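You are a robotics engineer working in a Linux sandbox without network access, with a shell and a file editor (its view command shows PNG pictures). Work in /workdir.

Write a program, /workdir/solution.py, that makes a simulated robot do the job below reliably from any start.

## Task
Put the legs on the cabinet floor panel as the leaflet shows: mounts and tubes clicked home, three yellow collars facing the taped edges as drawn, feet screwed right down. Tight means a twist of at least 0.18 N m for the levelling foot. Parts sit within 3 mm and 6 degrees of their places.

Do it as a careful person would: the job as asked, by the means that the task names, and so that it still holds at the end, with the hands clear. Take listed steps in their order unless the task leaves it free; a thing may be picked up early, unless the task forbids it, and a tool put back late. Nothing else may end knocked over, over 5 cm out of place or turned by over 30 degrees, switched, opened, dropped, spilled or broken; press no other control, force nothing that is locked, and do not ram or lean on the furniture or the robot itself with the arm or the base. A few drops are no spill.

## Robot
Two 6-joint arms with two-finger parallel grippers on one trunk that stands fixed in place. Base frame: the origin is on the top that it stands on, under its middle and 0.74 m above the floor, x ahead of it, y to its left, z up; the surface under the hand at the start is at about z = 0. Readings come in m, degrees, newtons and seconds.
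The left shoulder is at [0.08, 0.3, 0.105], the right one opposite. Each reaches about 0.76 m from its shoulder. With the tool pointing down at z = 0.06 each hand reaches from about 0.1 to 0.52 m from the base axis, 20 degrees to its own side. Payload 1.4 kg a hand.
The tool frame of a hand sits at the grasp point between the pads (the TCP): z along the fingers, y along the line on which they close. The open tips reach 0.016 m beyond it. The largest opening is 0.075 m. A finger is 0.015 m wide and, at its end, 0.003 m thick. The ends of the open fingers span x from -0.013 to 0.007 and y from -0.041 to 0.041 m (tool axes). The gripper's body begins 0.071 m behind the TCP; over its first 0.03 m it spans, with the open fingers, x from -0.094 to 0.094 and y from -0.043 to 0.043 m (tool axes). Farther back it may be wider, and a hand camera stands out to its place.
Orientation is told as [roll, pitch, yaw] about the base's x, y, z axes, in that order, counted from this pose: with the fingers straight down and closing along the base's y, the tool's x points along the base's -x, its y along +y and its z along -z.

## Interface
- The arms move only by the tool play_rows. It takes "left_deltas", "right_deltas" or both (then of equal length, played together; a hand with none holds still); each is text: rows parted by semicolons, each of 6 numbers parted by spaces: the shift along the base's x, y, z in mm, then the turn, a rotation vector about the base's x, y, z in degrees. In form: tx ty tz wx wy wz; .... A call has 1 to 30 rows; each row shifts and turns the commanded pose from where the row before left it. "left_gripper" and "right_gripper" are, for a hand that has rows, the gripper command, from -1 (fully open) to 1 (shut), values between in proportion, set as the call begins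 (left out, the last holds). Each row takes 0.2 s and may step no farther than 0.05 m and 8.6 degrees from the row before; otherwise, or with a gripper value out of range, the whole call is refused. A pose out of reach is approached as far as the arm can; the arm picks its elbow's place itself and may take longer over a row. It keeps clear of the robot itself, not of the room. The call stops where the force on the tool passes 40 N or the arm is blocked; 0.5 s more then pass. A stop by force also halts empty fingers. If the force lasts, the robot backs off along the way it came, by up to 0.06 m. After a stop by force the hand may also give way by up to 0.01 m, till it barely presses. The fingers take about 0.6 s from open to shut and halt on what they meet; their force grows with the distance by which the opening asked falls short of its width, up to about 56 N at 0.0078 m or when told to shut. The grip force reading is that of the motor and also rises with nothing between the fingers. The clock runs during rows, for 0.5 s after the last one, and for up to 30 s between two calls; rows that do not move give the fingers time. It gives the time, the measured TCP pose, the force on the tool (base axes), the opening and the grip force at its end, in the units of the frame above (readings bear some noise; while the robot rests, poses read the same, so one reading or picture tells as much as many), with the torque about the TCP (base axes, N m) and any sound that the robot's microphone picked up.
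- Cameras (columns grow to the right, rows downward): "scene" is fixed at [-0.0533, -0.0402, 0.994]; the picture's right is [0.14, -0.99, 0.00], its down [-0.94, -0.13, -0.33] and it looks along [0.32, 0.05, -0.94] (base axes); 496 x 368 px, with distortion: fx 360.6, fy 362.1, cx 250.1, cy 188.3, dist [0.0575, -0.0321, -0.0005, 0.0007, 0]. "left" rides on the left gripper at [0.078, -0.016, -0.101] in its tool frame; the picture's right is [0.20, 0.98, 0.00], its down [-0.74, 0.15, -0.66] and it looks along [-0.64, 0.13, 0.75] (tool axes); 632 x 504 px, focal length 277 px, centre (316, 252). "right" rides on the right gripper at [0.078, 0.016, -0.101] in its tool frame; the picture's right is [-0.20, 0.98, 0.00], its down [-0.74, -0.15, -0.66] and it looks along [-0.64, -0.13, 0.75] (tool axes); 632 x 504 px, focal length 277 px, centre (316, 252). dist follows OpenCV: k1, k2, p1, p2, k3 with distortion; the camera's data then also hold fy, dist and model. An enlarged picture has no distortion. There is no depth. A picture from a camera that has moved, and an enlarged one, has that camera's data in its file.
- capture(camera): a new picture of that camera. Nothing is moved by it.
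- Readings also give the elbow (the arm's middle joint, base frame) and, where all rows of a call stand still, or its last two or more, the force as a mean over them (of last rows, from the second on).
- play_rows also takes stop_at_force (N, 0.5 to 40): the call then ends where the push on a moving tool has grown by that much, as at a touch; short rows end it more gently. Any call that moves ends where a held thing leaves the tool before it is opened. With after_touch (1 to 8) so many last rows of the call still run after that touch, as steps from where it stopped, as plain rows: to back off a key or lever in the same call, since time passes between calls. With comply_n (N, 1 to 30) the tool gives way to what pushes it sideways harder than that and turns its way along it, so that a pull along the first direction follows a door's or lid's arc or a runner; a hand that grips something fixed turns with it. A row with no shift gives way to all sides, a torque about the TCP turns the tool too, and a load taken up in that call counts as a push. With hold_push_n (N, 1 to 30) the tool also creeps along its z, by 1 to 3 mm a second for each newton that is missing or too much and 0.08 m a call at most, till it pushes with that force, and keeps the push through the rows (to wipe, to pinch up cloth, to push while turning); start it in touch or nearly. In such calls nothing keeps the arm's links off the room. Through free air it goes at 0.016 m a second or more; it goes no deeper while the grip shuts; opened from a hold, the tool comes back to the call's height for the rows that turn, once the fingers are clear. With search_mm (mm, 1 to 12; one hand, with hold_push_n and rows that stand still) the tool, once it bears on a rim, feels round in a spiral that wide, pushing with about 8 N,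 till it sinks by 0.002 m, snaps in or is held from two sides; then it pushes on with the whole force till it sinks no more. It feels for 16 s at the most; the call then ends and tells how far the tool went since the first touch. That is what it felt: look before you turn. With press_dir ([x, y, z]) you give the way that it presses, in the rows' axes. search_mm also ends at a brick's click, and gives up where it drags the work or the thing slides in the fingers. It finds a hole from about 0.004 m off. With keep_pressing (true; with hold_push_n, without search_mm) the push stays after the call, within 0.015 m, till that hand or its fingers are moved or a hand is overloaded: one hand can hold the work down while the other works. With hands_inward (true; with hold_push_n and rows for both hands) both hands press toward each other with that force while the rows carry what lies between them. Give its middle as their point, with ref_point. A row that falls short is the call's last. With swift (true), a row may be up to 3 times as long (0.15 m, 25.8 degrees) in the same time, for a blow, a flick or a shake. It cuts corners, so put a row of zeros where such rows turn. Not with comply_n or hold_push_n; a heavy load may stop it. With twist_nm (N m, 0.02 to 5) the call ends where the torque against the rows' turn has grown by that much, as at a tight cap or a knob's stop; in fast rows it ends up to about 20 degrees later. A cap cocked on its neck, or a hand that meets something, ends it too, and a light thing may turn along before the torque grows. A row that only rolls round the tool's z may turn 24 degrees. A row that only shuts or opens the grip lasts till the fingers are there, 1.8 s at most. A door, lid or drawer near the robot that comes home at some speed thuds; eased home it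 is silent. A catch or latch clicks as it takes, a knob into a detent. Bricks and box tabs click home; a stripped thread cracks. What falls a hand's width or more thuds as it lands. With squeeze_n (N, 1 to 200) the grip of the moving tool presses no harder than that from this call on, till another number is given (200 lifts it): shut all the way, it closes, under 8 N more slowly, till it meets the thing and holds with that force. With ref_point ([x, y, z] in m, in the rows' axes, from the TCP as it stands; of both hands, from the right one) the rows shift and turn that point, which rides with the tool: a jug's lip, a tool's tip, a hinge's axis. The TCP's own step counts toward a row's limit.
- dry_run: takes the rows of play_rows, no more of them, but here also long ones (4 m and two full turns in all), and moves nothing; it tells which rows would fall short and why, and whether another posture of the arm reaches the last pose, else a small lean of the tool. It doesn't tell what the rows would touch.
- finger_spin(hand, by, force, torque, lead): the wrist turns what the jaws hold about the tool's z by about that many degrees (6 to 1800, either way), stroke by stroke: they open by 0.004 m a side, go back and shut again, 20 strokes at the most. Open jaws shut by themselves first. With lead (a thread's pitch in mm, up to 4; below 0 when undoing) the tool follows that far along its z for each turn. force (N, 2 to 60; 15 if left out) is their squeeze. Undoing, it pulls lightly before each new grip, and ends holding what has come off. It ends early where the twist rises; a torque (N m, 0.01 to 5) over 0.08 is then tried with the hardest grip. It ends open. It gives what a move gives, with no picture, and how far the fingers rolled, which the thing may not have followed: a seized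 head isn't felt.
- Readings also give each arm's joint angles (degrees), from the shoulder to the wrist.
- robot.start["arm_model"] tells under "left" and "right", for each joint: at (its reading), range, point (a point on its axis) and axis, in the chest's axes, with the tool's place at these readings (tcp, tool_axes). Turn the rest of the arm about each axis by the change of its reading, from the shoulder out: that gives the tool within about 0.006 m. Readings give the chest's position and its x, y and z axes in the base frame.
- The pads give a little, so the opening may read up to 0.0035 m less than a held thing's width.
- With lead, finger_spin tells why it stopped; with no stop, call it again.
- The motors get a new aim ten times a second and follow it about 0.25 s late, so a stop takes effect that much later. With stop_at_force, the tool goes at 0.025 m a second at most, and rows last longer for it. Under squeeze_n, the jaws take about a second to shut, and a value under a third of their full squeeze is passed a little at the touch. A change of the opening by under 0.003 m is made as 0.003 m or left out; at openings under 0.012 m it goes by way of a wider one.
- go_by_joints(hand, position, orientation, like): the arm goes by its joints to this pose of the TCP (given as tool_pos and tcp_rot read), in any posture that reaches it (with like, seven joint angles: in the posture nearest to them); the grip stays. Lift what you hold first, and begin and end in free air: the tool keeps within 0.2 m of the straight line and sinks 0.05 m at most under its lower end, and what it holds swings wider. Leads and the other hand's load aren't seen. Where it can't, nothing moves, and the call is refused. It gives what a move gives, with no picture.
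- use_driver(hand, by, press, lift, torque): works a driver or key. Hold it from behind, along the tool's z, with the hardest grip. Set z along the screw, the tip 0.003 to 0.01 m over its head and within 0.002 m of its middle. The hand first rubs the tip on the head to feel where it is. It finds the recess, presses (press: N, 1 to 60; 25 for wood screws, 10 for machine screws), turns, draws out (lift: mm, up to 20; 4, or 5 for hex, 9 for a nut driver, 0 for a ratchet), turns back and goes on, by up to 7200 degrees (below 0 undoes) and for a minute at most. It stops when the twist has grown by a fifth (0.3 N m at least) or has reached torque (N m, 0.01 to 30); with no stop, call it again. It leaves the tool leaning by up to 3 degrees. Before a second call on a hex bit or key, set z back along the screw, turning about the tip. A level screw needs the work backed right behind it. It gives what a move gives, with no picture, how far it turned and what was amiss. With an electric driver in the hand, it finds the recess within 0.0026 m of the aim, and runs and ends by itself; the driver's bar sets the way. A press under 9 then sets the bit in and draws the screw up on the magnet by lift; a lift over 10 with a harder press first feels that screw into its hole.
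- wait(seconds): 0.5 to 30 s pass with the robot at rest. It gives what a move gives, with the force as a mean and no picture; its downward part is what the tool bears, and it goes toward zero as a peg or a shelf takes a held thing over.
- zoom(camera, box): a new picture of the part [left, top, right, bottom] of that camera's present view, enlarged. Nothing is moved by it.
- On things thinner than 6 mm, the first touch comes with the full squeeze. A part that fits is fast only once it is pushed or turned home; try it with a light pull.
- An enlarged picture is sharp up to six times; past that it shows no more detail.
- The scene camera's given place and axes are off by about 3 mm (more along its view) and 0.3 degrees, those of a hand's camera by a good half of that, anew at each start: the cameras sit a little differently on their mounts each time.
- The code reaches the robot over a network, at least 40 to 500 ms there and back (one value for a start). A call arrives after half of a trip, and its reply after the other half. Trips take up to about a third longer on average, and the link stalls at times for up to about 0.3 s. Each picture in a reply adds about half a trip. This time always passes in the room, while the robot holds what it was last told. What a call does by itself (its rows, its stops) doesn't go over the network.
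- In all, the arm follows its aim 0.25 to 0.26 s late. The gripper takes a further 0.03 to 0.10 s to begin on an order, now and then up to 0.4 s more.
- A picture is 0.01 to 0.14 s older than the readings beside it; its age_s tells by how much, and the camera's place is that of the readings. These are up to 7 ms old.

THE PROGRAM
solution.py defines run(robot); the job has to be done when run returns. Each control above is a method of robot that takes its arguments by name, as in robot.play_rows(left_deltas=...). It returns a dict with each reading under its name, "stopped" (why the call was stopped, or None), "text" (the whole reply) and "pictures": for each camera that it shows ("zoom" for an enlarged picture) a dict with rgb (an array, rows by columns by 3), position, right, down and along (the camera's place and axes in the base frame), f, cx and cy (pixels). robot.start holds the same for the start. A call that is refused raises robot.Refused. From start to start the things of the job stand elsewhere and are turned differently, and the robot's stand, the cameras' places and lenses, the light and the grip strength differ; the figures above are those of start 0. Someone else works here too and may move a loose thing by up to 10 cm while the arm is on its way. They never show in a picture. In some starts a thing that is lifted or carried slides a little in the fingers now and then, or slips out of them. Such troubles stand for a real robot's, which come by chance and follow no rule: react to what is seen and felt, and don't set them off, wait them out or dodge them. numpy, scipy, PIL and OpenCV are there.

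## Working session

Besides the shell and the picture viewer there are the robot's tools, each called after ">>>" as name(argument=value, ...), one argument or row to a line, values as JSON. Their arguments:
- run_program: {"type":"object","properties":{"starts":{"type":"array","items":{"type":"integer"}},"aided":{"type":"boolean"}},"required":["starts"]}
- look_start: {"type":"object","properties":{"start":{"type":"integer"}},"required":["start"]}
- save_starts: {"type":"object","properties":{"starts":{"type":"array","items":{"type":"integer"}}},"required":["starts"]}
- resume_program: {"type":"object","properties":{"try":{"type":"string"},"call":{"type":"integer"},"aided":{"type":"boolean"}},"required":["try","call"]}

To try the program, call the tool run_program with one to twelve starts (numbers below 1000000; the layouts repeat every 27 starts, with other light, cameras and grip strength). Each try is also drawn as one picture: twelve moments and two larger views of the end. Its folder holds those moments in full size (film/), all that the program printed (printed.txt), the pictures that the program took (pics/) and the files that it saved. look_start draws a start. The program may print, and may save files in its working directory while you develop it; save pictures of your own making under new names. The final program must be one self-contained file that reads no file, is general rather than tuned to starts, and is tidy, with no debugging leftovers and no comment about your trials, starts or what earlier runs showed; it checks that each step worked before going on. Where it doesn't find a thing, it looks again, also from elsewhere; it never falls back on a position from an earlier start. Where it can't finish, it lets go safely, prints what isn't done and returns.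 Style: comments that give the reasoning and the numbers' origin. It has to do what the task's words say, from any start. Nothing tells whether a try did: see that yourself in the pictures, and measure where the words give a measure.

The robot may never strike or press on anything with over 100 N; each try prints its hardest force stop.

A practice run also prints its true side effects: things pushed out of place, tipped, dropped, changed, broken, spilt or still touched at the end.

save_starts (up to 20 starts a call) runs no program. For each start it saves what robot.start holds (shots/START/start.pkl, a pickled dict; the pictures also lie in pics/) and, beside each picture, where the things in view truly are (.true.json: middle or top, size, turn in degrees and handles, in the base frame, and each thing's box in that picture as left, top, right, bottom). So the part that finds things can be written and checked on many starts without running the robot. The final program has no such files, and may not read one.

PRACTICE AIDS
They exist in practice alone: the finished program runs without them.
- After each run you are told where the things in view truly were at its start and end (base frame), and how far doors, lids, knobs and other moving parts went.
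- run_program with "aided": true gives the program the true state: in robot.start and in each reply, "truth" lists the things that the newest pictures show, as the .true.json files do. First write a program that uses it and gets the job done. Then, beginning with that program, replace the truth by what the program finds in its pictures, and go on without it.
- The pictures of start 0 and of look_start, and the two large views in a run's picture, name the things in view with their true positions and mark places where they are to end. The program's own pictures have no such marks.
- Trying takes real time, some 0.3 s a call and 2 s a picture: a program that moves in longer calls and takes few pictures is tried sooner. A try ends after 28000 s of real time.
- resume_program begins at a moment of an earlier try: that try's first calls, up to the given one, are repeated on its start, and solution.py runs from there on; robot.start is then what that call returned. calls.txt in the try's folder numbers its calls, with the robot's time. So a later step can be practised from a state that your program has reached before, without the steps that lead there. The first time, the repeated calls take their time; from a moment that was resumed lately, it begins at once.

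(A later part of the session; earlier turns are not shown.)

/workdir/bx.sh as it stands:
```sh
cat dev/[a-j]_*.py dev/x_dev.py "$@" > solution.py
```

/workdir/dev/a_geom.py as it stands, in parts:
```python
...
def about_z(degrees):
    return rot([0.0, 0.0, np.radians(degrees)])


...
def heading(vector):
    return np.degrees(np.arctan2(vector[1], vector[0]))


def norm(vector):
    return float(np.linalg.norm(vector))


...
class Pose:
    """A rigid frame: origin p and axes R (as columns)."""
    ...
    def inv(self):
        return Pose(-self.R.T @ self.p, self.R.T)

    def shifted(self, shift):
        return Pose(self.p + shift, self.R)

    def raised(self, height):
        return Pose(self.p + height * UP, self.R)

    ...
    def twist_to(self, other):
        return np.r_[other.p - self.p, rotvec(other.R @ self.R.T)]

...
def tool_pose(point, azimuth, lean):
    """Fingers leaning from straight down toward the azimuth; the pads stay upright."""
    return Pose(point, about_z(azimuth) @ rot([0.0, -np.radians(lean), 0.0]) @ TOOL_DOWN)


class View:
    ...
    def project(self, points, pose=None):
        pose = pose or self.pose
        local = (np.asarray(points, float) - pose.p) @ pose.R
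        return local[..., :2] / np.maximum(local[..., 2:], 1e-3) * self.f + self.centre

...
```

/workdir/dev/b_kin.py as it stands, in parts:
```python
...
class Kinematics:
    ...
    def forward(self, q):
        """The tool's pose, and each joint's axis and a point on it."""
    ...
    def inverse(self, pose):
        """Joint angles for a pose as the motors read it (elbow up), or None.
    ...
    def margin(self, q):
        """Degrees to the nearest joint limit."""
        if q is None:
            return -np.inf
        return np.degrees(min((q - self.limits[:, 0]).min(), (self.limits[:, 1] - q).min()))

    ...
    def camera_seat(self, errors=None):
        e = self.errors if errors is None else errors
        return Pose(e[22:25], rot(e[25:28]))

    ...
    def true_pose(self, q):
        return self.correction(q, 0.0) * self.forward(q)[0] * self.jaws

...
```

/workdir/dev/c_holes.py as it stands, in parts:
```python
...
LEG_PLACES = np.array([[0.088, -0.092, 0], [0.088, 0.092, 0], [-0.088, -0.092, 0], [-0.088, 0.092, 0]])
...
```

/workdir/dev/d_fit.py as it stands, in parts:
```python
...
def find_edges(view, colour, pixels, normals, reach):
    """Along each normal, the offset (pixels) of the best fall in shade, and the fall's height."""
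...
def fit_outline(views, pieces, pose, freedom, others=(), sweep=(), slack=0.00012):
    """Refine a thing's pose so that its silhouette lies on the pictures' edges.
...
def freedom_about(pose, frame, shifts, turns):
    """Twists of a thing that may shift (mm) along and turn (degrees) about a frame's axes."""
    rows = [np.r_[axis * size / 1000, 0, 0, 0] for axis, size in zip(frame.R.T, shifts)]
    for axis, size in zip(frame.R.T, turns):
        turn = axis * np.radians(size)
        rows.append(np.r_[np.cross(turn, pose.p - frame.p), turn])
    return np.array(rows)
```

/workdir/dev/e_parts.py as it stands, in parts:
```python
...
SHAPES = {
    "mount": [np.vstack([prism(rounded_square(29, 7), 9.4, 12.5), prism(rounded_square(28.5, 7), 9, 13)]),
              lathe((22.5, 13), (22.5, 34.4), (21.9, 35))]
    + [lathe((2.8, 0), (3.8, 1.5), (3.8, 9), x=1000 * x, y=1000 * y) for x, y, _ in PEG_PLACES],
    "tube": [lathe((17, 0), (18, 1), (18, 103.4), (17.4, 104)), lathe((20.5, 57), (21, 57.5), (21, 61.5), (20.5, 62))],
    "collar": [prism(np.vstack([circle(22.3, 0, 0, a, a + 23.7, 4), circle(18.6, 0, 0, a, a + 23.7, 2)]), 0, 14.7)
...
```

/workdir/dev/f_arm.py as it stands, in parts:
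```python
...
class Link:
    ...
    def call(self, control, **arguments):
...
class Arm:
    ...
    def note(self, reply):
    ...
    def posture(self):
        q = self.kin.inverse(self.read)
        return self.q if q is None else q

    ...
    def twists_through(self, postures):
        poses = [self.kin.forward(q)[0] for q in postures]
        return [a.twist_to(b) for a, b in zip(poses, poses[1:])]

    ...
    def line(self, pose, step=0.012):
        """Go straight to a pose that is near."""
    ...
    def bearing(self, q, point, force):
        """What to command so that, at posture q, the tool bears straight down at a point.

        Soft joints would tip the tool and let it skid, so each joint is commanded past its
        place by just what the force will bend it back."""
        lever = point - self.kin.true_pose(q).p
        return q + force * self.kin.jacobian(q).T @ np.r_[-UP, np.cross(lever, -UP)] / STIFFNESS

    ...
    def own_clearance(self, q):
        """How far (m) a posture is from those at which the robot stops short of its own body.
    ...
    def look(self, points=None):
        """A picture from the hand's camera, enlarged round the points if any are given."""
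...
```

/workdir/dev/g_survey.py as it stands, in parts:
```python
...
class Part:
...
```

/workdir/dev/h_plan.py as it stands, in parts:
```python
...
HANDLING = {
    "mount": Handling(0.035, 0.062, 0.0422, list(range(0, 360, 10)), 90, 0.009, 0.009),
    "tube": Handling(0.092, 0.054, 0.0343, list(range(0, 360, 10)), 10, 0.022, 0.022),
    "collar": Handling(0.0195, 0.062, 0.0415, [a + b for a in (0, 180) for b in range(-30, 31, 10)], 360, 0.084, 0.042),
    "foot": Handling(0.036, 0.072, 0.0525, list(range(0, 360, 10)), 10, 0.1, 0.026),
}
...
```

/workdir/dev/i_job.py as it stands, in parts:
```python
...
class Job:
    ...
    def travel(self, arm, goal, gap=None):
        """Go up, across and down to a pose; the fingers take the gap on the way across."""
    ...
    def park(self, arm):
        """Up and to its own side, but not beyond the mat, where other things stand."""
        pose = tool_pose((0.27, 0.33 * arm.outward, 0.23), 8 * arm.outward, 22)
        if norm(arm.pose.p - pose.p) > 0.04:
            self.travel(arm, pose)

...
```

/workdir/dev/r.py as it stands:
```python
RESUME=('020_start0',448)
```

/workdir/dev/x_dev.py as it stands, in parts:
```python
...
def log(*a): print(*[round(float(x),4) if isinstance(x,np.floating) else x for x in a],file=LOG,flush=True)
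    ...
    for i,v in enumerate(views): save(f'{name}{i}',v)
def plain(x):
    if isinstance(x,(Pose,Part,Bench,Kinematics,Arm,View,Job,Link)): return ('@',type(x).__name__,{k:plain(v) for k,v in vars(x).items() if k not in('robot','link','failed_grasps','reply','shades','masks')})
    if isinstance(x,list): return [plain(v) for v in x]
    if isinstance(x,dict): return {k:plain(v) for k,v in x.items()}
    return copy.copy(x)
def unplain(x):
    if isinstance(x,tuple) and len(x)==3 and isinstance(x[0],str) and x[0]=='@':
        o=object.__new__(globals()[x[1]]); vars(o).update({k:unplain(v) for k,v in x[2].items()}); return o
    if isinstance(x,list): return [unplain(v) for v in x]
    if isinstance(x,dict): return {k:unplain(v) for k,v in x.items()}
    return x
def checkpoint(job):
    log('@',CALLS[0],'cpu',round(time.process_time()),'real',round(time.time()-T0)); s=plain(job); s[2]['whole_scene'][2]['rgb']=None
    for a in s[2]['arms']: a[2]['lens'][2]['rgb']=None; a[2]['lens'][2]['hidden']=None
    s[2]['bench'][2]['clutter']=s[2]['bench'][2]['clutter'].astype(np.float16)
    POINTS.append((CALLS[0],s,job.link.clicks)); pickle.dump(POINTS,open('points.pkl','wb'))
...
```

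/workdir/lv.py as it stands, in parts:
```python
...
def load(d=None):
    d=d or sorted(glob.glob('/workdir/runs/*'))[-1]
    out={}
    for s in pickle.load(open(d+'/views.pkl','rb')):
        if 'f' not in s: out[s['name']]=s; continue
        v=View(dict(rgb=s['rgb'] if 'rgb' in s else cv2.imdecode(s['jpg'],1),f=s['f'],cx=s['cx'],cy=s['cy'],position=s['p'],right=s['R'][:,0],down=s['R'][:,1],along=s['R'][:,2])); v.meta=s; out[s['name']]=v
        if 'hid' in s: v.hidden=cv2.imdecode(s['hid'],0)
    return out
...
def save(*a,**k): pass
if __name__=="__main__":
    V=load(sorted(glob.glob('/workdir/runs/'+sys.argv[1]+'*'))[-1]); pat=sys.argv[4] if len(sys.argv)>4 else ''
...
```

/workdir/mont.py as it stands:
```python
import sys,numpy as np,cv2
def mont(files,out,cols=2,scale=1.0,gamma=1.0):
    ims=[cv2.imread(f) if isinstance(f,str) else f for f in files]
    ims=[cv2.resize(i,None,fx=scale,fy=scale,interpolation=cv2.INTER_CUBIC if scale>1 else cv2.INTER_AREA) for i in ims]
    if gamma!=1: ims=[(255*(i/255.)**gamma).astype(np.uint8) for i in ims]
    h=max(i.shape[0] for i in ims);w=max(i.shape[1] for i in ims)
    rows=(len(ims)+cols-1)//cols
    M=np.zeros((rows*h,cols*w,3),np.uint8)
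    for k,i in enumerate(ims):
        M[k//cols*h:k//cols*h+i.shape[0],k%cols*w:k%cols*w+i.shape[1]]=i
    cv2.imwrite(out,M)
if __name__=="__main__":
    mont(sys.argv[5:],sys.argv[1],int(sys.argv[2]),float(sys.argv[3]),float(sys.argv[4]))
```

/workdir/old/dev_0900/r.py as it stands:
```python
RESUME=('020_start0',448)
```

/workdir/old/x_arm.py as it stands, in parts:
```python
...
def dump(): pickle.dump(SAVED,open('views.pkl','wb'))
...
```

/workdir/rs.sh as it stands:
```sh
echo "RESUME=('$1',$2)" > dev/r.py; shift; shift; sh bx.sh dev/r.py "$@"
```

View /workdir/runs/028_start3/film.png

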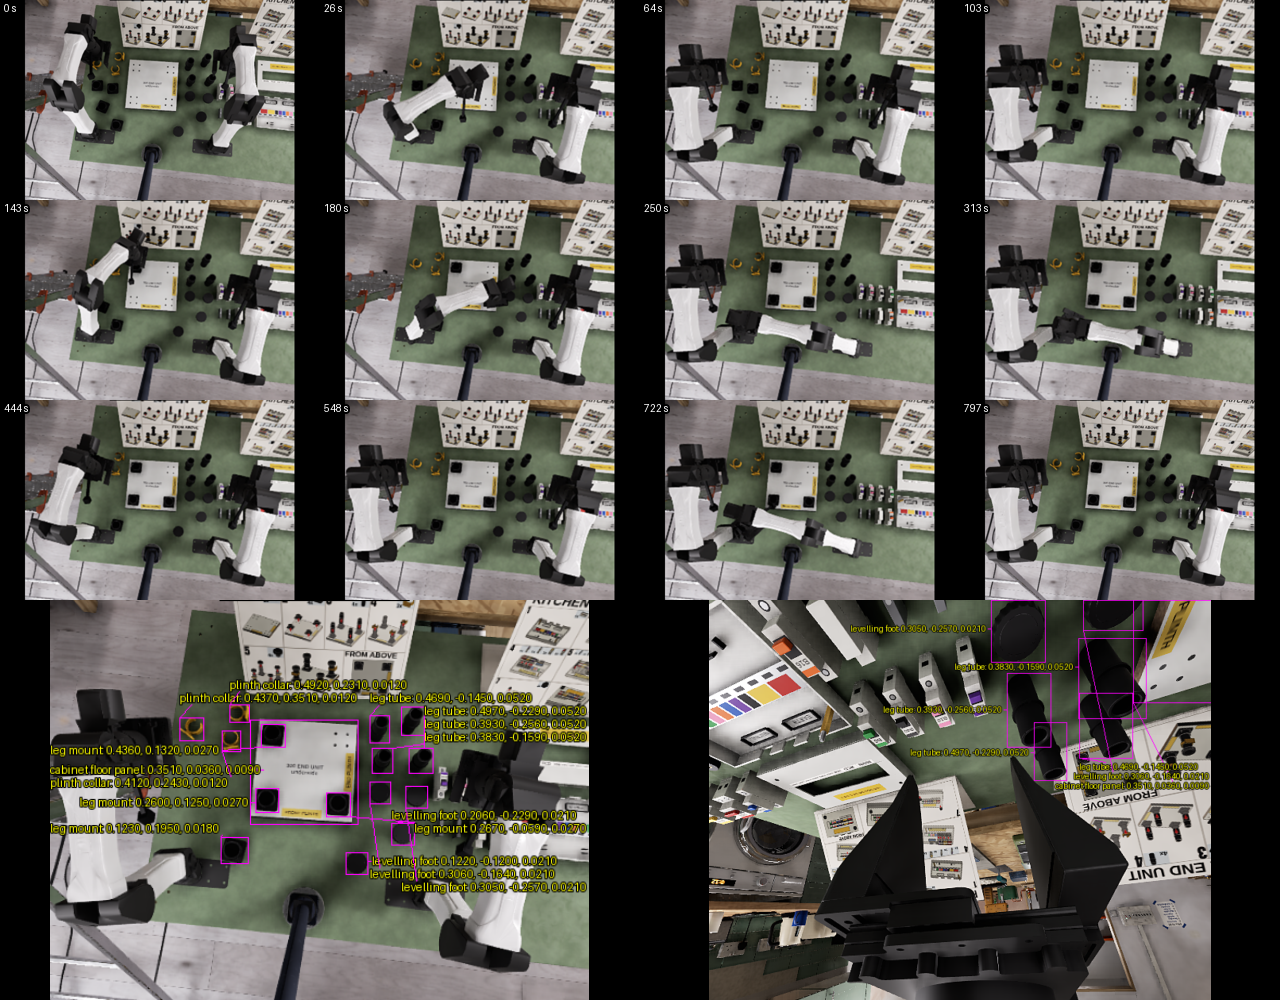

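```bash
cd /workdir; cat > t6.py <<'E'
from lv import *
exec(open('dev/x_dev.py').read().split("def checkpoint")[0].split("def plain")[0].split("LOG=")[0]); src=open('dev/x_dev.py').read(); exec(src[src.index('def plain'):src.index('def checkpoint')])
def job_at(run,n):
    P=pickle.load(open(f'runs/{run}/points.pkl','rb')); return unplain([p for p in P if p[0]<=n][-1][1])
def arm_of(job,v):
    g=Pose(v.meta['gp'],v.meta['gR'])
    for a in job.arms:
        read=g*a.lens_place.inv(); q=a.kin.inverse(read)
        if q is not None and a.kin.margin(q)>-2 and norm(a.kin.forward(q)[0].twist_to(read))<0.01: yield a,q,read
if __name__=='__main__':
  for run,cases in {'028_start1':[(146,27),(233,32),(265,16),(302,23)],'028_start2':[(307,23),(351,23),(1150,43),(1185,41),(1234,38),(1279,37)]}.items():
    V=load('runs/'+run)
    for n,F in cases:
        name=[k for k in V if k.endswith('panel') and int(k[:-5])<n][-1]; job=job_at(run,n)
        for a,q,read in arm_of(job,V[name]):
            if 'fitted' not in ' '.join(k for k in V if k.startswith(name[:-5])): q=a.kin.inverse(read.raised(-.03))
            b=a.bearing(q,a.kin.true_pose(q).p,F); t=a.kin.forward(q)[0].twist_to(a.kin.forward(b)[0])
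            print(run,n,name,a.side,F,'shift',1000*t[:3],round(1000*norm(t[:3])),'turn',round(np.degrees(norm(t[3:])),1),'dq',np.degrees(b-q),'own',round(1000*a.own_clearance(q)),round(1000*a.own_clearance(b)))
E
python3 t6.py; grep -h "blocked" runs/0[01]*/log.txt runs/02[0-6]*/log.txt | head; python3 - <<'E'
import pickle,numpy as np
s=pickle.load(open('/workdir/shots/0/start.pkl','rb')); print(s['arm_model']['left']['range'])
E
```

```text
028_start1 146 134panel left 27 shift [-83.41  53.79 -87.28] 132 turn 25.8 dq [ 0.    8.4   6.11 11.18 -1.23 -0.4 ] own 247 197
028_start1 146 134panel right 27 shift [ -51.28  -23.48 -103.06] 117 turn 18.7 dq [ 0.    9.48  5.2   2.9  -7.56  1.65] own 173 171
028_start1 233 219panel left 32 shift [-79.35  14.01 -76.75] 111 turn 25.4 dq [ 0.    8.19  7.05 10.16  0.75 -0.23] own 164 114
028_start1 265 253panel left 16 shift [-40.7   14.43 -31.7 ] 54 turn 12.8 dq [ 0.    2.12  3.74  6.95  0.34 -0.11] own 36 7
028_start1 302 292panel left 23 shift [-32.67 -13.26 -80.52] 88 turn 15.3 dq [  0.     6.83   4.07  -0.18 -11.73   1.46] own 215 217
028_start1 302 292panel right 23 shift [ -79.14  -75.99 -127.15] 168 turn 33.0 dq [ 0.    8.4   6.43 18.22 -0.55  0.19] own 261 196
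028_start2 307 294panel right 23 shift [-46.42 -53.31 -95.75] 119 turn 24.4 dq [ 0.    7.94  5.46 10.93  1.33 -0.51] own 194 160
028_start2 351 337panel right 23 shift [ -23.02  -91.59 -127.28] 158 turn 31.3 dq [ 0.    8.83  6.13 16.34  1.19 -0.51] own 219 175
028_start2 1150 1125panel left 43 shift [-55.9   19.45 -81.54] 101 turn 23.5 dq [0.   9.92 8.34 4.9  3.98 0.03] own 184 154
028_start2 1185 1173panel left 41 shift [ -49.85   37.81 -108.24] 125 turn 25.0 dq [ 0.   12.07  7.94  4.99  0.89 -0.24] own 149 129
028_start2 1234 1221panel left 38 shift [ -45.17   35.05 -101.58] 117 turn 23.2 dq [ 0.   11.18  7.36  4.66  1.17 -0.31] own 149 130
028_start2 1279 1267panel left 37 shift [-43.25  34.17 -98.46] 113 turn 22.4 dq [ 0.   10.82  7.16  4.41  1.16 -0.31] own 150 131
   ! 805 stopped : stopped in row 3 (right hand): the arm was blocked (hand on something outside); the commanded pose is now the measured one
TROUBLE stopped in row 3 (right hand): the arm was blocked (hand on something outside); the commanded pose is now the measured one
   ! 978 stopped : stopped in row 3 (right hand): the arm was blocked (hand on something outside); the commanded pose is now the measured one
TROUBLE stopped in row 3 (right hand): the arm was blocked (hand on something outside); the commanded pose is now the measured one
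[[-148.0, 173.0], [-88.0, 118.0], [0.0, 0.0], [2.0, 175.0], [-88.0, 88.0], [2.0, 178.0], [-118.0, 118.0]]
```

```bash
cd /workdir; grep -rl "dry_run" old dev runs/*/calls.txt | head; grep -rh -B12 -A12 "dry_run" old/*.py dev/e*.py | head -70; grep -h "dry" runs/*/log.txt | head -5 | cut -c1-400; python3 - <<'E'
import pickle,numpy as np
s=pickle.load(open('/workdir/shots/0/start.pkl','rb')); m=s['arm_model']['left']; print(m)
E
```

```text
old/e11.py
runs/003_start0/calls.txt
runs/018_start1/calls.txt
    a=Arm(robot,'left',[]); a.kin.errors*=0; a.note(robot.start)
    a.line(tool_pose(a.pose.p+[-.03,0,.06],0,15))
    a.follow(a.between(a.q,a.kin.solve(tool_pose((.27,.3,.13),0,0))))
    out=[]; shown=0
    for r in (.095,.11,.13,.15):
        for ask in (0,20,45,70,90,-20,-45,-70,-90):
            row=[]
            for lean in (-30,-20,-10,0,10):
                P=tool_pose((.06+r,.3,.035),ask,lean); q=a.kin.inverse(P); q2=a.kin.inverse(P.raised(.04)); q1=a.kin.inverse(tool_pose((.25,.3,.075),ask,min(lean,0)))
                qs=[a.kin.inverse(a.read)]; 
                for t,n in ((q1,8),(q2,8),(q,3)): s=qs[-1]; qs+=[s+(t-s)*(i+1)/n for i in range(n)]
                rows=';'.join(' '.join('%.3f'%v for v in np.r_[1000*t[:3],np.degrees(t[3:])]) for t in a.twists_through(qs))
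                R=robot.dry_run(left_deltas=rows); t=R['text']
                bad='body' in t or 'short' in t and 'no row' not in t
                if shown<6 and (bad or shown<1): log(t[:600]); shown+=1
                out.append((r,ask,lean,t)); row.append('X' if 'body' in t else '.')
            log(r,ask,' '.join(row))
    pickle.dump(out,open('dry.pkl','wb'))
{'at': [0.4, 25.6, 0.0, 76.14, 79.29, 89.58, 0.34], 'range': [[-148.0, 173.0], [-88.0, 118.0], [0.0, 0.0], [2.0, 175.0], [-88.0, 88.0], [2.0, 178.0], [-118.0, 118.0]], 'point': [[0.06, 0.3, -0.0409], [0.08, 0.2998, 0.0], [0.08, 0.2998, 0.0], [0.1941, 0.299, 0.2381], [0.4462, 0.2973, 0.247], [0.4843, 0.297, 0.1723], [0.4442, 0.297, 0.1377]], 'axis': [[0.0, 0.0, -1.0], [0.007, 1.0, 0.0], [0.0, 0.0, 0.0], [0.007, 1.0, 0.0], [0.007, 1.0, 0.0], [0.9998, -0.007, -0.0182], [0.0182, 0.0073, 0.9998]], 'slides': [False, False, False, False, False, False, False], 'tcp': [0.3978, 0.2961, 0.0075], 'tool_axes': [[-0.9998, 0.0011, 0.0182], [0.0009, 1.0, -0.0073], [-0.0182, -0.0073, -0.9998]]}
```

```bash
cd /workdir; cat t2.py; cat > t7.py <<'E'
from t6 import *
import sys
run=sys.argv[1]; V=load('runs/'+run); L=open(f'runs/{run}/log.txt').read().split('\n')
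holds=[]; k=0; names=[n for n in V if n.endswith('fitted')]
for i,l in enumerate(L):
    if l.startswith('   fitted '):
        n=names[k]; k+=1
        nxt=[x for x in L[i+1:i+5] if x.startswith('   hold')]
        if 'fitted foot' in l and L[i+1].startswith('   aimed') and nxt:
            v=V[n]; _,p,R=v.meta['fits'][0]; foot=Part('foot',Pose(p,R)); pv=V[n.replace('fitted','panel')]; panel=Pose(*pv.meta['fits'][0][1:])
            leg=int(l.split()[2]); job=job_at(run,int(n[:-6])); a=[a for a,q,r in arm_of(job,v) if norm((r.p-p)[:2])<.03]
            if not a: continue
            ys=[(Pose(v.meta['p'],v.meta['R'])*b.lens_place.inv()).R[:,1] for b in a]; y=ys[0]
            axis=panel(LEG_PLACES[leg]); start=Pose(np.r_[axis[:2],p[2]]); fr=freedom_about(start,Pose(start.p,about_z(heading(y)-90)),(0.5,2,2),(.5,.5,0.1))
            pose,share,_=fit_outline([v],[('black',SHAPES['foot'][:1])],start,fr,(),(1,2),0.0002)
            f=lambda s:[float(x) for x in re.findall(r'-?\d+\.?\d*',s[s.index('['):s.index(']')])]
            print(n,leg,'foot y %.2f'%(1000*(pose.p-start.p)@y),'z %.1f'%(1000*(pose.p[2]-panel.p[2])-82),round(share,2),'aim',f(L[i+1])[1],'hold',f(nxt[0])[1])
E
python3 t7.py 028_start2
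```

```text
from lv import *
import lv,time,json
lv.log=lambda *a:None
class Fake: pass
def setup(n):
    r=Fake(); r.start=pickle.load(open(f'shots/{n}/start.pkl','rb'))
    arms=[Arm(None,s,r.start) for s in('left','right')]
    T={}
    for f in glob.glob(f'shots/{n}/**/*.true.json',recursive=True):
        J=json.load(open(f)); J=J if isinstance(J,list) else J.get('things',J)
        for t in J: T[(t['name'],tuple(t['centre']))]=t
    panel,parts=truth_parts(list(T.values())); b=Bench(panel); b.loose=[Part(k,P) for k,P in parts]
    for d in glob.glob(f'runs/017_start{n}/map.pkl')[:n!=7]:
        M=pickle.load(open(d,'rb')); b.clutter=M['H']; b.clutter[footprints(ROBOT_STANDS,.03)]=.02
    return arms,b
def put(a,q):
    a.q=q; a.read=a.kin.forward(q)[0]; a.pose=a.kin.true_pose(q)
if __name__=='__main__':
  for n in map(int,sys.argv[1:]):
    arms,b=setup(n); t=time.time(); out=[]
    for kind in list(HANDLING)[:1]:
        for it in range(10):
            if not b.open_legs(kind): break
            m=b.next_move(arms,kind,lambda *a:0)
            if m is None: out.append(kind+' NONE%d'%len([p for p in b.loose if p.kind==kind])); break
            a=m.arm; lean=round(np.degrees(np.arcsin(m.grasp.R[2,0]*-1))*-1)
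            put(a,a.kin.solve((m.part.pose*m.grasp).raised(.0)))
            pts=np.vstack([hand_points(a,HANDLING[kind].width),m.grasp.inv()(np.vstack(SHAPES[kind])[::3])])
            goal=(m.goal*m.grasp).raised(HANDLING[kind].entry+.012 if m.leg is not None else .015)
            r=b.route(a,goal,pts,b.posts(m.part),.03)
            cl=min(b.clearance(a.kin.true_pose(q)(pts),b.posts(m.part))[0] for q in r[1]) if r else -1
            out.append(f"{kind[0]}{'~' if m.leg is None else m.leg}{a.side[0].upper()}{-lean}:{m.cost:.1f}[{1000*a.own_clearance(a.q):.0f}]"+(f"({cl*1000:.0f})" if cl<.02 else ''))
            if m.leg is None: m.part.pose=m.goal
            else: b.loose.remove(m.part); b.fitted[m.leg][kind]=b.panel.inv()*m.goal
    print(n,round(time.time()-t),' '.join(out),flush=True)
635fitted 2 foot y -0.00 z 9.1 0.8 aim 0.04 hold 0.58
647fitted 2 foot y 0.14 z 7.9 0.77 aim -0.21 hold 0.59
653fitted 2 foot y 0.15 z 6.8 0.77 aim -0.26 hold 0.51
660fitted 2 foot y 0.21 z 5.8 0.75 aim 0.15 hold 0.48
669fitted 2 foot y 0.22 z 4.8 0.76 aim -0.16 hold 0.32
676fitted 2 foot y 0.14 z 3.8 0.76 aim -0.02 hold 0.2
684fitted 2 foot y 0.31 z 2.8 0.74 aim -0.08 hold 0.93
694fitted 2 foot y 0.15 z 1.7 0.76 aim -0.19 hold 0.4
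701fitted 2 foot y 0.26 z 0.7 0.72 aim 0.18 hold -0.19
764fitted 3 foot y -0.16 z 9.4 0.75 aim -0.27 hold 0.76
771fitted 3 foot y -0.01 z 8.5 0.81 aim 0.03 hold 0.24
778fitted 3 foot y -0.05 z 7.6 0.81 aim -0.17 hold 0.98
787fitted 3 foot y -0.06 z 6.8 0.75 aim -0.15 hold 0.53
793fitted 3 foot y -0.04 z 6.0 0.77 aim -0.47 hold 0.94
800fitted 3 foot y -0.13 z 5.2 0.74 aim 0.01 hold 0.26
807fitted 3 foot y -0.05 z 4.3 0.78 aim 0.32 hold 0.6
817fitted 3 foot y -0.13 z 3.5 0.74 aim 0.06 hold 0.56
823fitted 3 foot y -0.10 z 2.7 0.75 aim -0.47 hold 0.57
831fitted 3 foot y -0.05 z 1.7 0.78 aim -0.35 hold 1.0
837fitted 3 foot y -0.08 z 0.9 0.71 aim -0.28 hold 0.24
896fitted 1 foot y -0.22 z 9.4 0.86 aim -0.41 hold 1.87
903fitted 1 foot y -0.25 z 8.6 0.79 aim 0.26 hold 1.02
911fitted 1 foot y -0.15 z 7.7 0.81 aim 0.44 hold 1.38
921fitted 1 foot y -0.25 z 6.8 0.76 aim 0.13 hold 0.88
928fitted 1 foot y -0.22 z 5.9 0.77 aim -0.09 hold 1.64
935fitted 1 foot y -0.25 z 4.9 0.79 aim -0.46 hold 1.36
942fitted 1 foot y -0.22 z 4.0 0.77 aim 0.44 hold 1.62
950fitted 1 foot y -0.12 z 3.0 0.79 aim -0.32 hold 1.09
958fitted 1 foot y -0.23 z 2.0 0.8 aim -0.32 hold 1.09
987fitted 1 foot y -0.02 z 1.3 0.64 aim 0.35 hold -0.65
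995fitted 1 foot y -0.07 z 2.4 0.63 aim 0.07 hold 0.86
1004fitted 1 foot y 0.01 z 3.5 0.64 aim 0.32 hold -0.58
1011fitted 1 foot y 0.22 z 4.2 0.64 aim 0.21 hold -0.54
1019fitted 1 foot y -0.04 z 5.4 0.61 aim 0.34 hold 0.52
1026fitted 1 foot y 0.11 z 6.3 0.67 aim -0.36 hold -0.25
1034fitted 1 foot y 0.15 z 7.2 0.64 aim -0.1 hold -0.99
1045fitted 1 foot y 0.10 z 8.2 0.63 aim 0.32 hold -0.28
1052fitted 1 foot y 0.06 z 9.1 0.7 aim -0.0 hold -0.26
1059fitted 1 foot y -0.16 z 9.7 0.64 aim 0.29 hold -0.11
1107fitted 1 foot y 0.63 z 15.8 0.86 aim 0.12 hold 2.62
1116fitted 1 foot y -2.75 z 17.2 0.67 aim -0.34 hold -0.24
1125fitted 1 foot y -0.47 z 19.6 0.59 aim 0.31 hold -0.07
```

```bash
cd /workdir; cat > t8.py <<'E'
from t6 import *
run=sys.argv[1]; V=load('runs/'+run)
for n,v in V.items():
    if not n.endswith('fitted'): continue
    job=job_at(run,int(n[:-6])); _,p,R=v.meta['fits'][0]; a=[(a,r) for a,q,r in arm_of(job,v) if norm((r.p-p)[:2])<.03]
    if not a or len(v.meta['fits'][0][0])!=2 or p[2]<.09: continue
    a=min(a,key=lambda t:abs(t[1].R[2,1]))[0]
    tool=v.pose*a.kin.camera_seat().inv()*a.lens_place.inv(); out=[]
    for side in (1,-1):
        pts=np.array([[x,side*.036,z] for z,x in zip(np.linspace(-.025,.008,12),np.linspace(.0087,.0065,12))]); pts2=np.array([[x,side*.036,z] for z,x in zip(np.linspace(-.025,.008,12),np.linspace(-.038,-.0123,12))])
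        for P in (pts2,):
            u=v.project(tool(P)); d=v.project(tool(P+[0,-side*.001,0]))-u; t=u[-1]-u[0]; nrm=np.array([t[1],-t[0]])/norm(t); nrm*=np.sign(nrm@d[0])
            off,h=find_edges(v,'black',u,np.tile(nrm,(12,1)),8); out.append(-side*np.median((off/(d@nrm))[h>.15]) if (h>.15).any() else np.nan)
    print(n,a.side,np.array(out),'mid %.2f'%np.mean(out),'jaws %.2f'%(1000*a.kin.jaws.p[1]))
E
python3 t8.py 028_start2 2>&1 | head -60
```

```text
631fitted left [-0.26  0.04] mid -0.11 jaws 0.78
635fitted left [-0.28  0.07] mid -0.10 jaws 0.78
647fitted left [-0.36  0.24] mid -0.06 jaws 0.78
653fitted left [-0.15  0.  ] mid -0.07 jaws 0.78
660fitted left [-0.26  0.05] mid -0.10 jaws 0.78
669fitted left [-0.3   0.07] mid -0.12 jaws 0.78
676fitted left [-0.21 -0.09] mid -0.15 jaws 0.78
684fitted left [-0.29  0.04] mid -0.13 jaws 0.78
694fitted left [-0.15 -0.01] mid -0.08 jaws 0.78
701fitted left [-0.26  0.08] mid -0.09 jaws 0.78
725fitted left [-0.26 -0.12] mid -0.19 jaws 0.78
760fitted left [-0.04 -0.13] mid -0.09 jaws 0.99
764fitted left [-0.24 -0.68] mid -0.46 jaws 0.99
771fitted left [-0.21 -0.76] mid -0.49 jaws 0.99
778fitted left [-0.21 -0.72] mid -0.47 jaws 0.99
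787fitted left [-0.13 -0.69] mid -0.41 jaws 0.99
793fitted left [ 0.05 -0.85] mid -0.40 jaws 0.99
800fitted left [-0.17 -0.7 ] mid -0.43 jaws 0.99
807fitted left [-0.39 -0.66] mid -0.52 jaws 0.99
817fitted left [-0.36 -0.58] mid -0.47 jaws 0.99
823fitted left [-0.21  1.08] mid 0.43 jaws 0.99
831fitted left [-0.14  2.41] mid 1.13 jaws 0.99
837fitted left [-0.21 -0.8 ] mid -0.51 jaws 0.99
858fitted left [-0.1  -0.04] mid -0.07 jaws 0.99
890fitted left [ 0.01 -0.23] mid -0.11 jaws 0.99
896fitted left [ 0.06 -0.03] mid 0.01 jaws 0.99
903fitted left [-0.13 -0.  ] mid -0.07 jaws 0.99
911fitted left [-0.35  0.28] mid -0.04 jaws 0.99
921fitted left [-0.29  0.22] mid -0.03 jaws 0.99
928fitted left [-0.1   0.03] mid -0.04 jaws 0.99
935fitted left [ 0.08 -0.14] mid -0.03 jaws 0.99
942fitted left [-0.28  0.02] mid -0.13 jaws 0.99
950fitted left [-0.09  0.05] mid -0.02 jaws 0.99
958fitted left [-0.01 -0.18] mid -0.09 jaws 0.99
982fitted left [-0.21  0.07] mid -0.07 jaws 0.99
987fitted left [-0.27  0.04] mid -0.12 jaws 0.99
995fitted left [-0.27  0.06] mid -0.11 jaws 0.99
1004fitted left [-0.1  -0.12] mid -0.11 jaws 0.99
1011fitted left [-0.21 -0.02] mid -0.11 jaws 0.99
1019fitted left [-0.21 -0.  ] mid -0.11 jaws 0.99
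1026fitted left [ 0.01 -0.2 ] mid -0.09 jaws 0.99
1034fitted left [-0.35  0.15] mid -0.10 jaws 0.99
1045fitted left [-0.16 -0.04] mid -0.10 jaws 0.99
1052fitted left [-0.42  0.18] mid -0.12 jaws 0.99
1059fitted left [ 0.06 -0.26] mid -0.10 jaws 0.99
1103fitted left [-0.18 -0.01] mid -0.09 jaws 0.99
1107fitted left [-0.18 -0.06] mid -0.12 jaws 0.99
1116fitted left [-0.38  0.07] mid -0.15 jaws 0.99
1125fitted left [-0.37  0.1 ] mid -0.13 jaws 0.99
```

```bash
cd /workdir; python3 t8.py 027_start0 2>&1 | head -40; grep -h "held" runs/028_start[123]/log.txt runs/019*/log.txt runs/020*/log.txt | awk '{print $2,$NF}' | tr '\n' ';'
```

```text
483fitted right [-1.03 -0.66] mid -0.85 jaws -0.76
507fitted right [-0.34 -1.04] mid -0.69 jaws -0.76
528fitted right [-0.35 -1.03] mid -0.69 jaws -0.76
554fitted right [-0.69 -0.66] mid -0.67 jaws -0.76
589fitted left [-1.27 -2.42] mid -1.85 jaws -1.48
612fitted left [-1.26 -2.3 ] mid -1.78 jaws -1.48
638fitted left [-1.19 -2.35] mid -1.77 jaws -1.48
667fitted left [-1.81  0.43] mid -0.69 jaws -1.48
673fitted left [-1.15 -2.55] mid -1.85 jaws -1.48
795fitted right [-0.75 -0.88] mid -0.82 jaws -0.76
844fitted right [ 0.49 -2.02] mid -0.76 jaws -1.36
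883fitted right [-0.75 -0.69] mid -0.72 jaws -1.36
894fitted right [-0.55 -0.78] mid -0.66 jaws -1.36
964fitted right [-0.83 -0.62] mid -0.72 jaws -1.40
986fitted right [-0.36 -1.03] mid -0.69 jaws -1.40
1002fitted right [-0.35 -1.02] mid -0.69 jaws -1.40
1028fitted right [-0.77 -0.59] mid -0.68 jaws -1.40
1058fitted left [-1.29 -2.44] mid -1.86 jaws -1.65
1079fitted left [-0.96 -2.4 ] mid -1.68 jaws -1.65
1104fitted left [-1.29 -1.89] mid -1.59 jaws -1.65
1140fitted left [-1.21 -2.38] mid -1.79 jaws -1.65
1166fitted right [-0.54 -0.79] mid -0.66 jaws -1.60
1192fitted right [-0.74 -0.43] mid -0.58 jaws -1.60
1218fitted right [-0.82 -0.58] mid -0.70 jaws -1.60
1242fitted right [-0.5  -0.65] mid -0.57 jaws -1.60
0.99 -0.55;0.83 0.94;0.95 -0.8;1.0 0.3;0.91 -0.97;0.91 -0.09;0.91 -0.09;0.99 -0.0;0.42 0.59;the short;0.45 0.99;the short;0.57 -0.57;the short;0.45 0.7;the short;0.49 0.38;the short;0.48 0.44;the short;0.5 0.4;the short;0.54 0.04;the short;0.5 0.2;the short;0.44 0.55;the short;0.45 0.18;1.0 0.5;0.96 1.88;0.93 -0.91;0.94 1.31;1.0 1.42;0.91 0.0;0.95 0.86;0.99 0.74;0.85 -1.77;0.7 -0.1;442 one;stopped one;0.94 0.53;0.8 -0.36;0.77 -0.15;0.81 0.43;0.79 0.01;0.91 0.25;0.95 2.02;0.86 0.04;1.0 0.28;the short;the short;the short;the short;the short;the short;the short;the short;the short;the short;the short;1.0 -1.49;0.91 -0.95;0.93 -0.75;1.0 -0.4;0.95 -2.13;0.88 -2.11;0.89 -2.42;0.88 -1.9;0.69 -0.84;0.94 -1.52;0.99 -0.69;0.59 -0.23;0.77 -1.3;0.75 -0.35;0.69 -0.89;0.81 -0.57;
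```

```bash
cd /workdir; cat > t9.py <<'E'
from t6 import *
ims=[]
for run in sys.argv[1:]:
  V=load('runs/'+run); L=[l for l in open(f'runs/{run}/log.txt') if l.startswith(('MOVE','   held'))]; side=[];s=None
  for l in L:
    if l.startswith('MOVE'): s=l.split()[3]
    else: side.append(s)
  for (n,v),s in zip([(n,v) for n,v in V.items() if n.endswith('held')],side):
    job=job_at(run,max(int(n[:-4]),90)); a=job.arms[s=='right']; _,p,R=v.meta['fits'][0]
    tool=v.pose*a.kin.camera_seat().inv()*a.lens_place.inv(); P=tool.inv()*Pose(p,R); kind={6:'mount',2:'tube',14:'collar'}[len(v.meta['fits'][0][0])]
    if kind=='tube' and v.meta['fits'][0][0][0][:,2].max()<.05: kind='foot'
    print(run,n,s,kind,'part in tool',1000*P([0,0,HANDLING[kind].grasp]))
E
python3 t9.py 028_start2 028_start3 2>&1 | sort -s -k1,1 -k3,3; python3 t9.py 028_start1 | head -9
```

```text
028_start2 76held left mount part in tool [ 0.48  0.45 -0.79]
028_start2 107held left mount part in tool [-0.54  0.39 -0.67]
028_start2 137held left mount part in tool [-0.89  0.48 -0.7 ]
028_start2 178held left mount part in tool [-1.27  0.36 -1.12]
028_start2 261held left tube part in tool [-0.95  0.4  -0.39]
028_start2 372held left collar part in tool [-0.27  0.3   0.33]
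028_start2 410held left collar part in tool [-2.    0.41  2.13]
028_start2 549held left collar part in tool [-3.55  0.86  2.67]
028_start2 748held left foot part in tool [-0.9   0.43  0.65]
028_start2 875held left foot part in tool [-2.01  0.41 -0.04]
028_start2 1143held left foot part in tool [-2.79  0.35  0.81]
028_start2 227held right tube part in tool [ 5.46  1.74 19.6 ]
028_start2 293held right tube part in tool [ 0.9   1.61 -1.87]
028_start2 336held right tube part in tool [ 0.2   1.53 -1.38]
028_start2 577held right collar part in tool [ 1.91  1.73 -2.8 ]
028_start2 616held right foot part in tool [-0.06  1.58 -1.17]
028_start3 78held left mount part in tool [-2.92  2.23  2.09]
028_start3 114held left mount part in tool [-0.8   1.37 -0.51]
028_start3 157held left mount part in tool [ 0.23  1.55 -2.98]
028_start1 75held left mount part in tool [ 0.29 -0.43 -1.27]
028_start1 101held left mount part in tool [-1.84 -0.7   0.1 ]
028_start1 133held left mount part in tool [-1.96 -0.48 -1.37]
028_start1 163held left mount part in tool [-2.53 -0.37  2.96]
028_start1 189held right tube part in tool [ 0.38  0.65 -2.19]
028_start1 218held left tube part in tool [ 1.09 -0.46 -3.17]
028_start1 252held left tube part in tool [-0.67 -0.29 -1.6 ]
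028_start1 291held right tube part in tool [-0.18  0.38  0.39]
028_start1 312held right tube part in tool [-0.58  0.92 -1.37]
```

```bash
cd /workdir; cat > dev/e7.py <<'E'

def resumed(job):
    L,R=job.arms; link=job.link
    r=link.call('capture',camera='left'); log([k for k in r], r['pictures']['left'].keys())
    rng=np.random.default_rng(0)
    def watch(tag,arm):
        p0=arm.read; out=[]
        for i in range(3):
            v=arm.look(); out.append(1000*((v.given*arm.lens_place.inv()).p-p0.p))
        arm.note(link.call('wait',seconds=1.)); log(tag,*out,1000*(arm.read.p-p0.p))
    for i in range(5):
        P=tool_pose((.3+rng.uniform(-.05,.1),.08+rng.uniform(-.08,.08),.14),-40+rng.uniform(-30,30),20)
        job.travel(L,P); watch('travel',L); L.line(P); watch('line',L); L.line(P.raised(-.008)); watch('line2',L)
    job.park(L); job.travel(R,tool_pose((.22,.05,.2),60,25))
    out=[]; shown=0
    def dry(arm,goal,tag,via=None):
        nonlocal shown
        q=arm.kin.inverse(goal)
        if arm.kin.margin(q)<2: return
        qs=[arm.posture()]
        for t in ([arm.kin.inverse(via)] if via is not None else [])+[q]:
            if arm.kin.margin(t)<0: return
            s=qs[-1]; qs+=[s+(t-s)*(i+1)/12 for i in range(12)]
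        rows=';'.join(' '.join('%.3f'%v for v in np.r_[1000*t[:3],np.degrees(t[3:])]) for t in arm.twists_through(qs))
        D=link.call('dry_run',**{arm.side+'_deltas':rows}); t=D['text']
        if shown<3 and ('meet' in t or shown<1): log({k:str(v)[:500] for k,v in D.items()}); shown+=1
        out.append((tag,arm.side,qs,[a.posture() for a in job.arms],t))
    for i in range(500):
        g=tool_pose((rng.uniform(.05,.2),rng.uniform(.13,.3),rng.choice([.035,.075,.11,.15])),85+rng.uniform(-100,100),rng.uniform(0,50))
        dry(R,g,'other',g.shifted([0.03,-.1,.03]))
    for i in range(250):
        g=tool_pose((rng.uniform(.04,.17),rng.uniform(-.12,.12),rng.choice([.035,.075,.11,.15])),85+rng.uniform(-100,100),rng.uniform(-10,40))
        dry(R,g,'pole',g.shifted([0.12,0,.03]))
    pickle.dump(out,open('dry.pkl','wb'))
E
sh rs.sh 028_start3 166 dev/e7.py
```

```text
(no output)
```

>>> resume_program(
  try="028_start3",
  call=166,
)

```text
start 3: the program ran to its end; ended at 336 s after 488 calls; force stops 0; side effects: none; picture: runs/029_start3/film.png
truly, at the start (base frame, m): cabinet floor panel middle [0.35, 0.036, 0.009], turned -88.0 degrees; plinth collar middle [0.412, 0.243, 0.012], turned -76.0 degrees; plinth collar middle [0.437, 0.351, 0.012], turned -120.0 degrees; plinth collar middle [0.492, 0.231, 0.012], turned 3.0 degrees; leg mount middle [0.123, 0.195, 0.018], turned -97.0 degrees; leg tube middle [0.383, -0.159, 0.052], turned -81.0 degrees; levelling foot middle [0.122, -0.12, 0.021], turned -70.0 degrees; leg mount middle [0.21, 0.281, 0.018], turned -106.0 degrees; leg tube middle [0.393, -0.256, 0.052], turned -94.0 degrees; levelling foot middle [0.206, -0.229, 0.021], turned -105.0 degrees; leg mount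 middle [0.311, 0.243, 0.018], turned -82.0 degrees; leg tube middle [0.469, -0.145, 0.052], turned -106.0 degrees; levelling foot middle [0.306, -0.164, 0.021], turned -90.0 degrees; leg mount middle [0.319, 0.326, 0.018], turned -83.0 degrees; leg tube middle [0.497, -0.229, 0.052], turned -75.0 degrees; levelling foot middle [0.305, -0.257, 0.021], turned -87.0 degrees
truly, at the end (base frame, m): cabinet floor panel middle [0.351, 0.036, 0.009], turned -88.0 degrees; plinth collar middle [0.412, 0.243, 0.012], turned -76.0 degrees; plinth collar middle [0.437, 0.351, 0.012], turned -120.0 degrees; plinth collar middle [0.492, 0.231, 0.012], turned 3.0 degrees; leg mount middle [0.123, 0.195, 0.018], turned -97.0 degrees; leg tube middle [0.383, -0.159, 0.052], turned -81.0 degrees; levelling foot middle [0.122, -0.12, 0.021], turned -70.0 degrees; leg mount middle [0.26, 0.125, 0.027], turned -178.0 degrees; leg tube middle [0.393, -0.256, 0.052], turned -94.0 degrees; levelling foot middle [0.206, -0.229, 0.021], turned -105.0 degrees; leg mount middle [0.436, 0.132, 0.027], turned -89.0 degrees; leg tube middle [0.469, -0.145, 0.052], turned -106.0 degrees; levelling foot middle [0.306, -0.164, 0.021], turned -90.0 degrees; leg mount middle [0.267, -0.059, 0.027], turned -178.0 degrees; leg tube middle [0.497, -0.229, 0.052], turned -75.0 degrees; levelling foot middle [0.305, -0.257, 0.021], turned -87.0 degrees
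```

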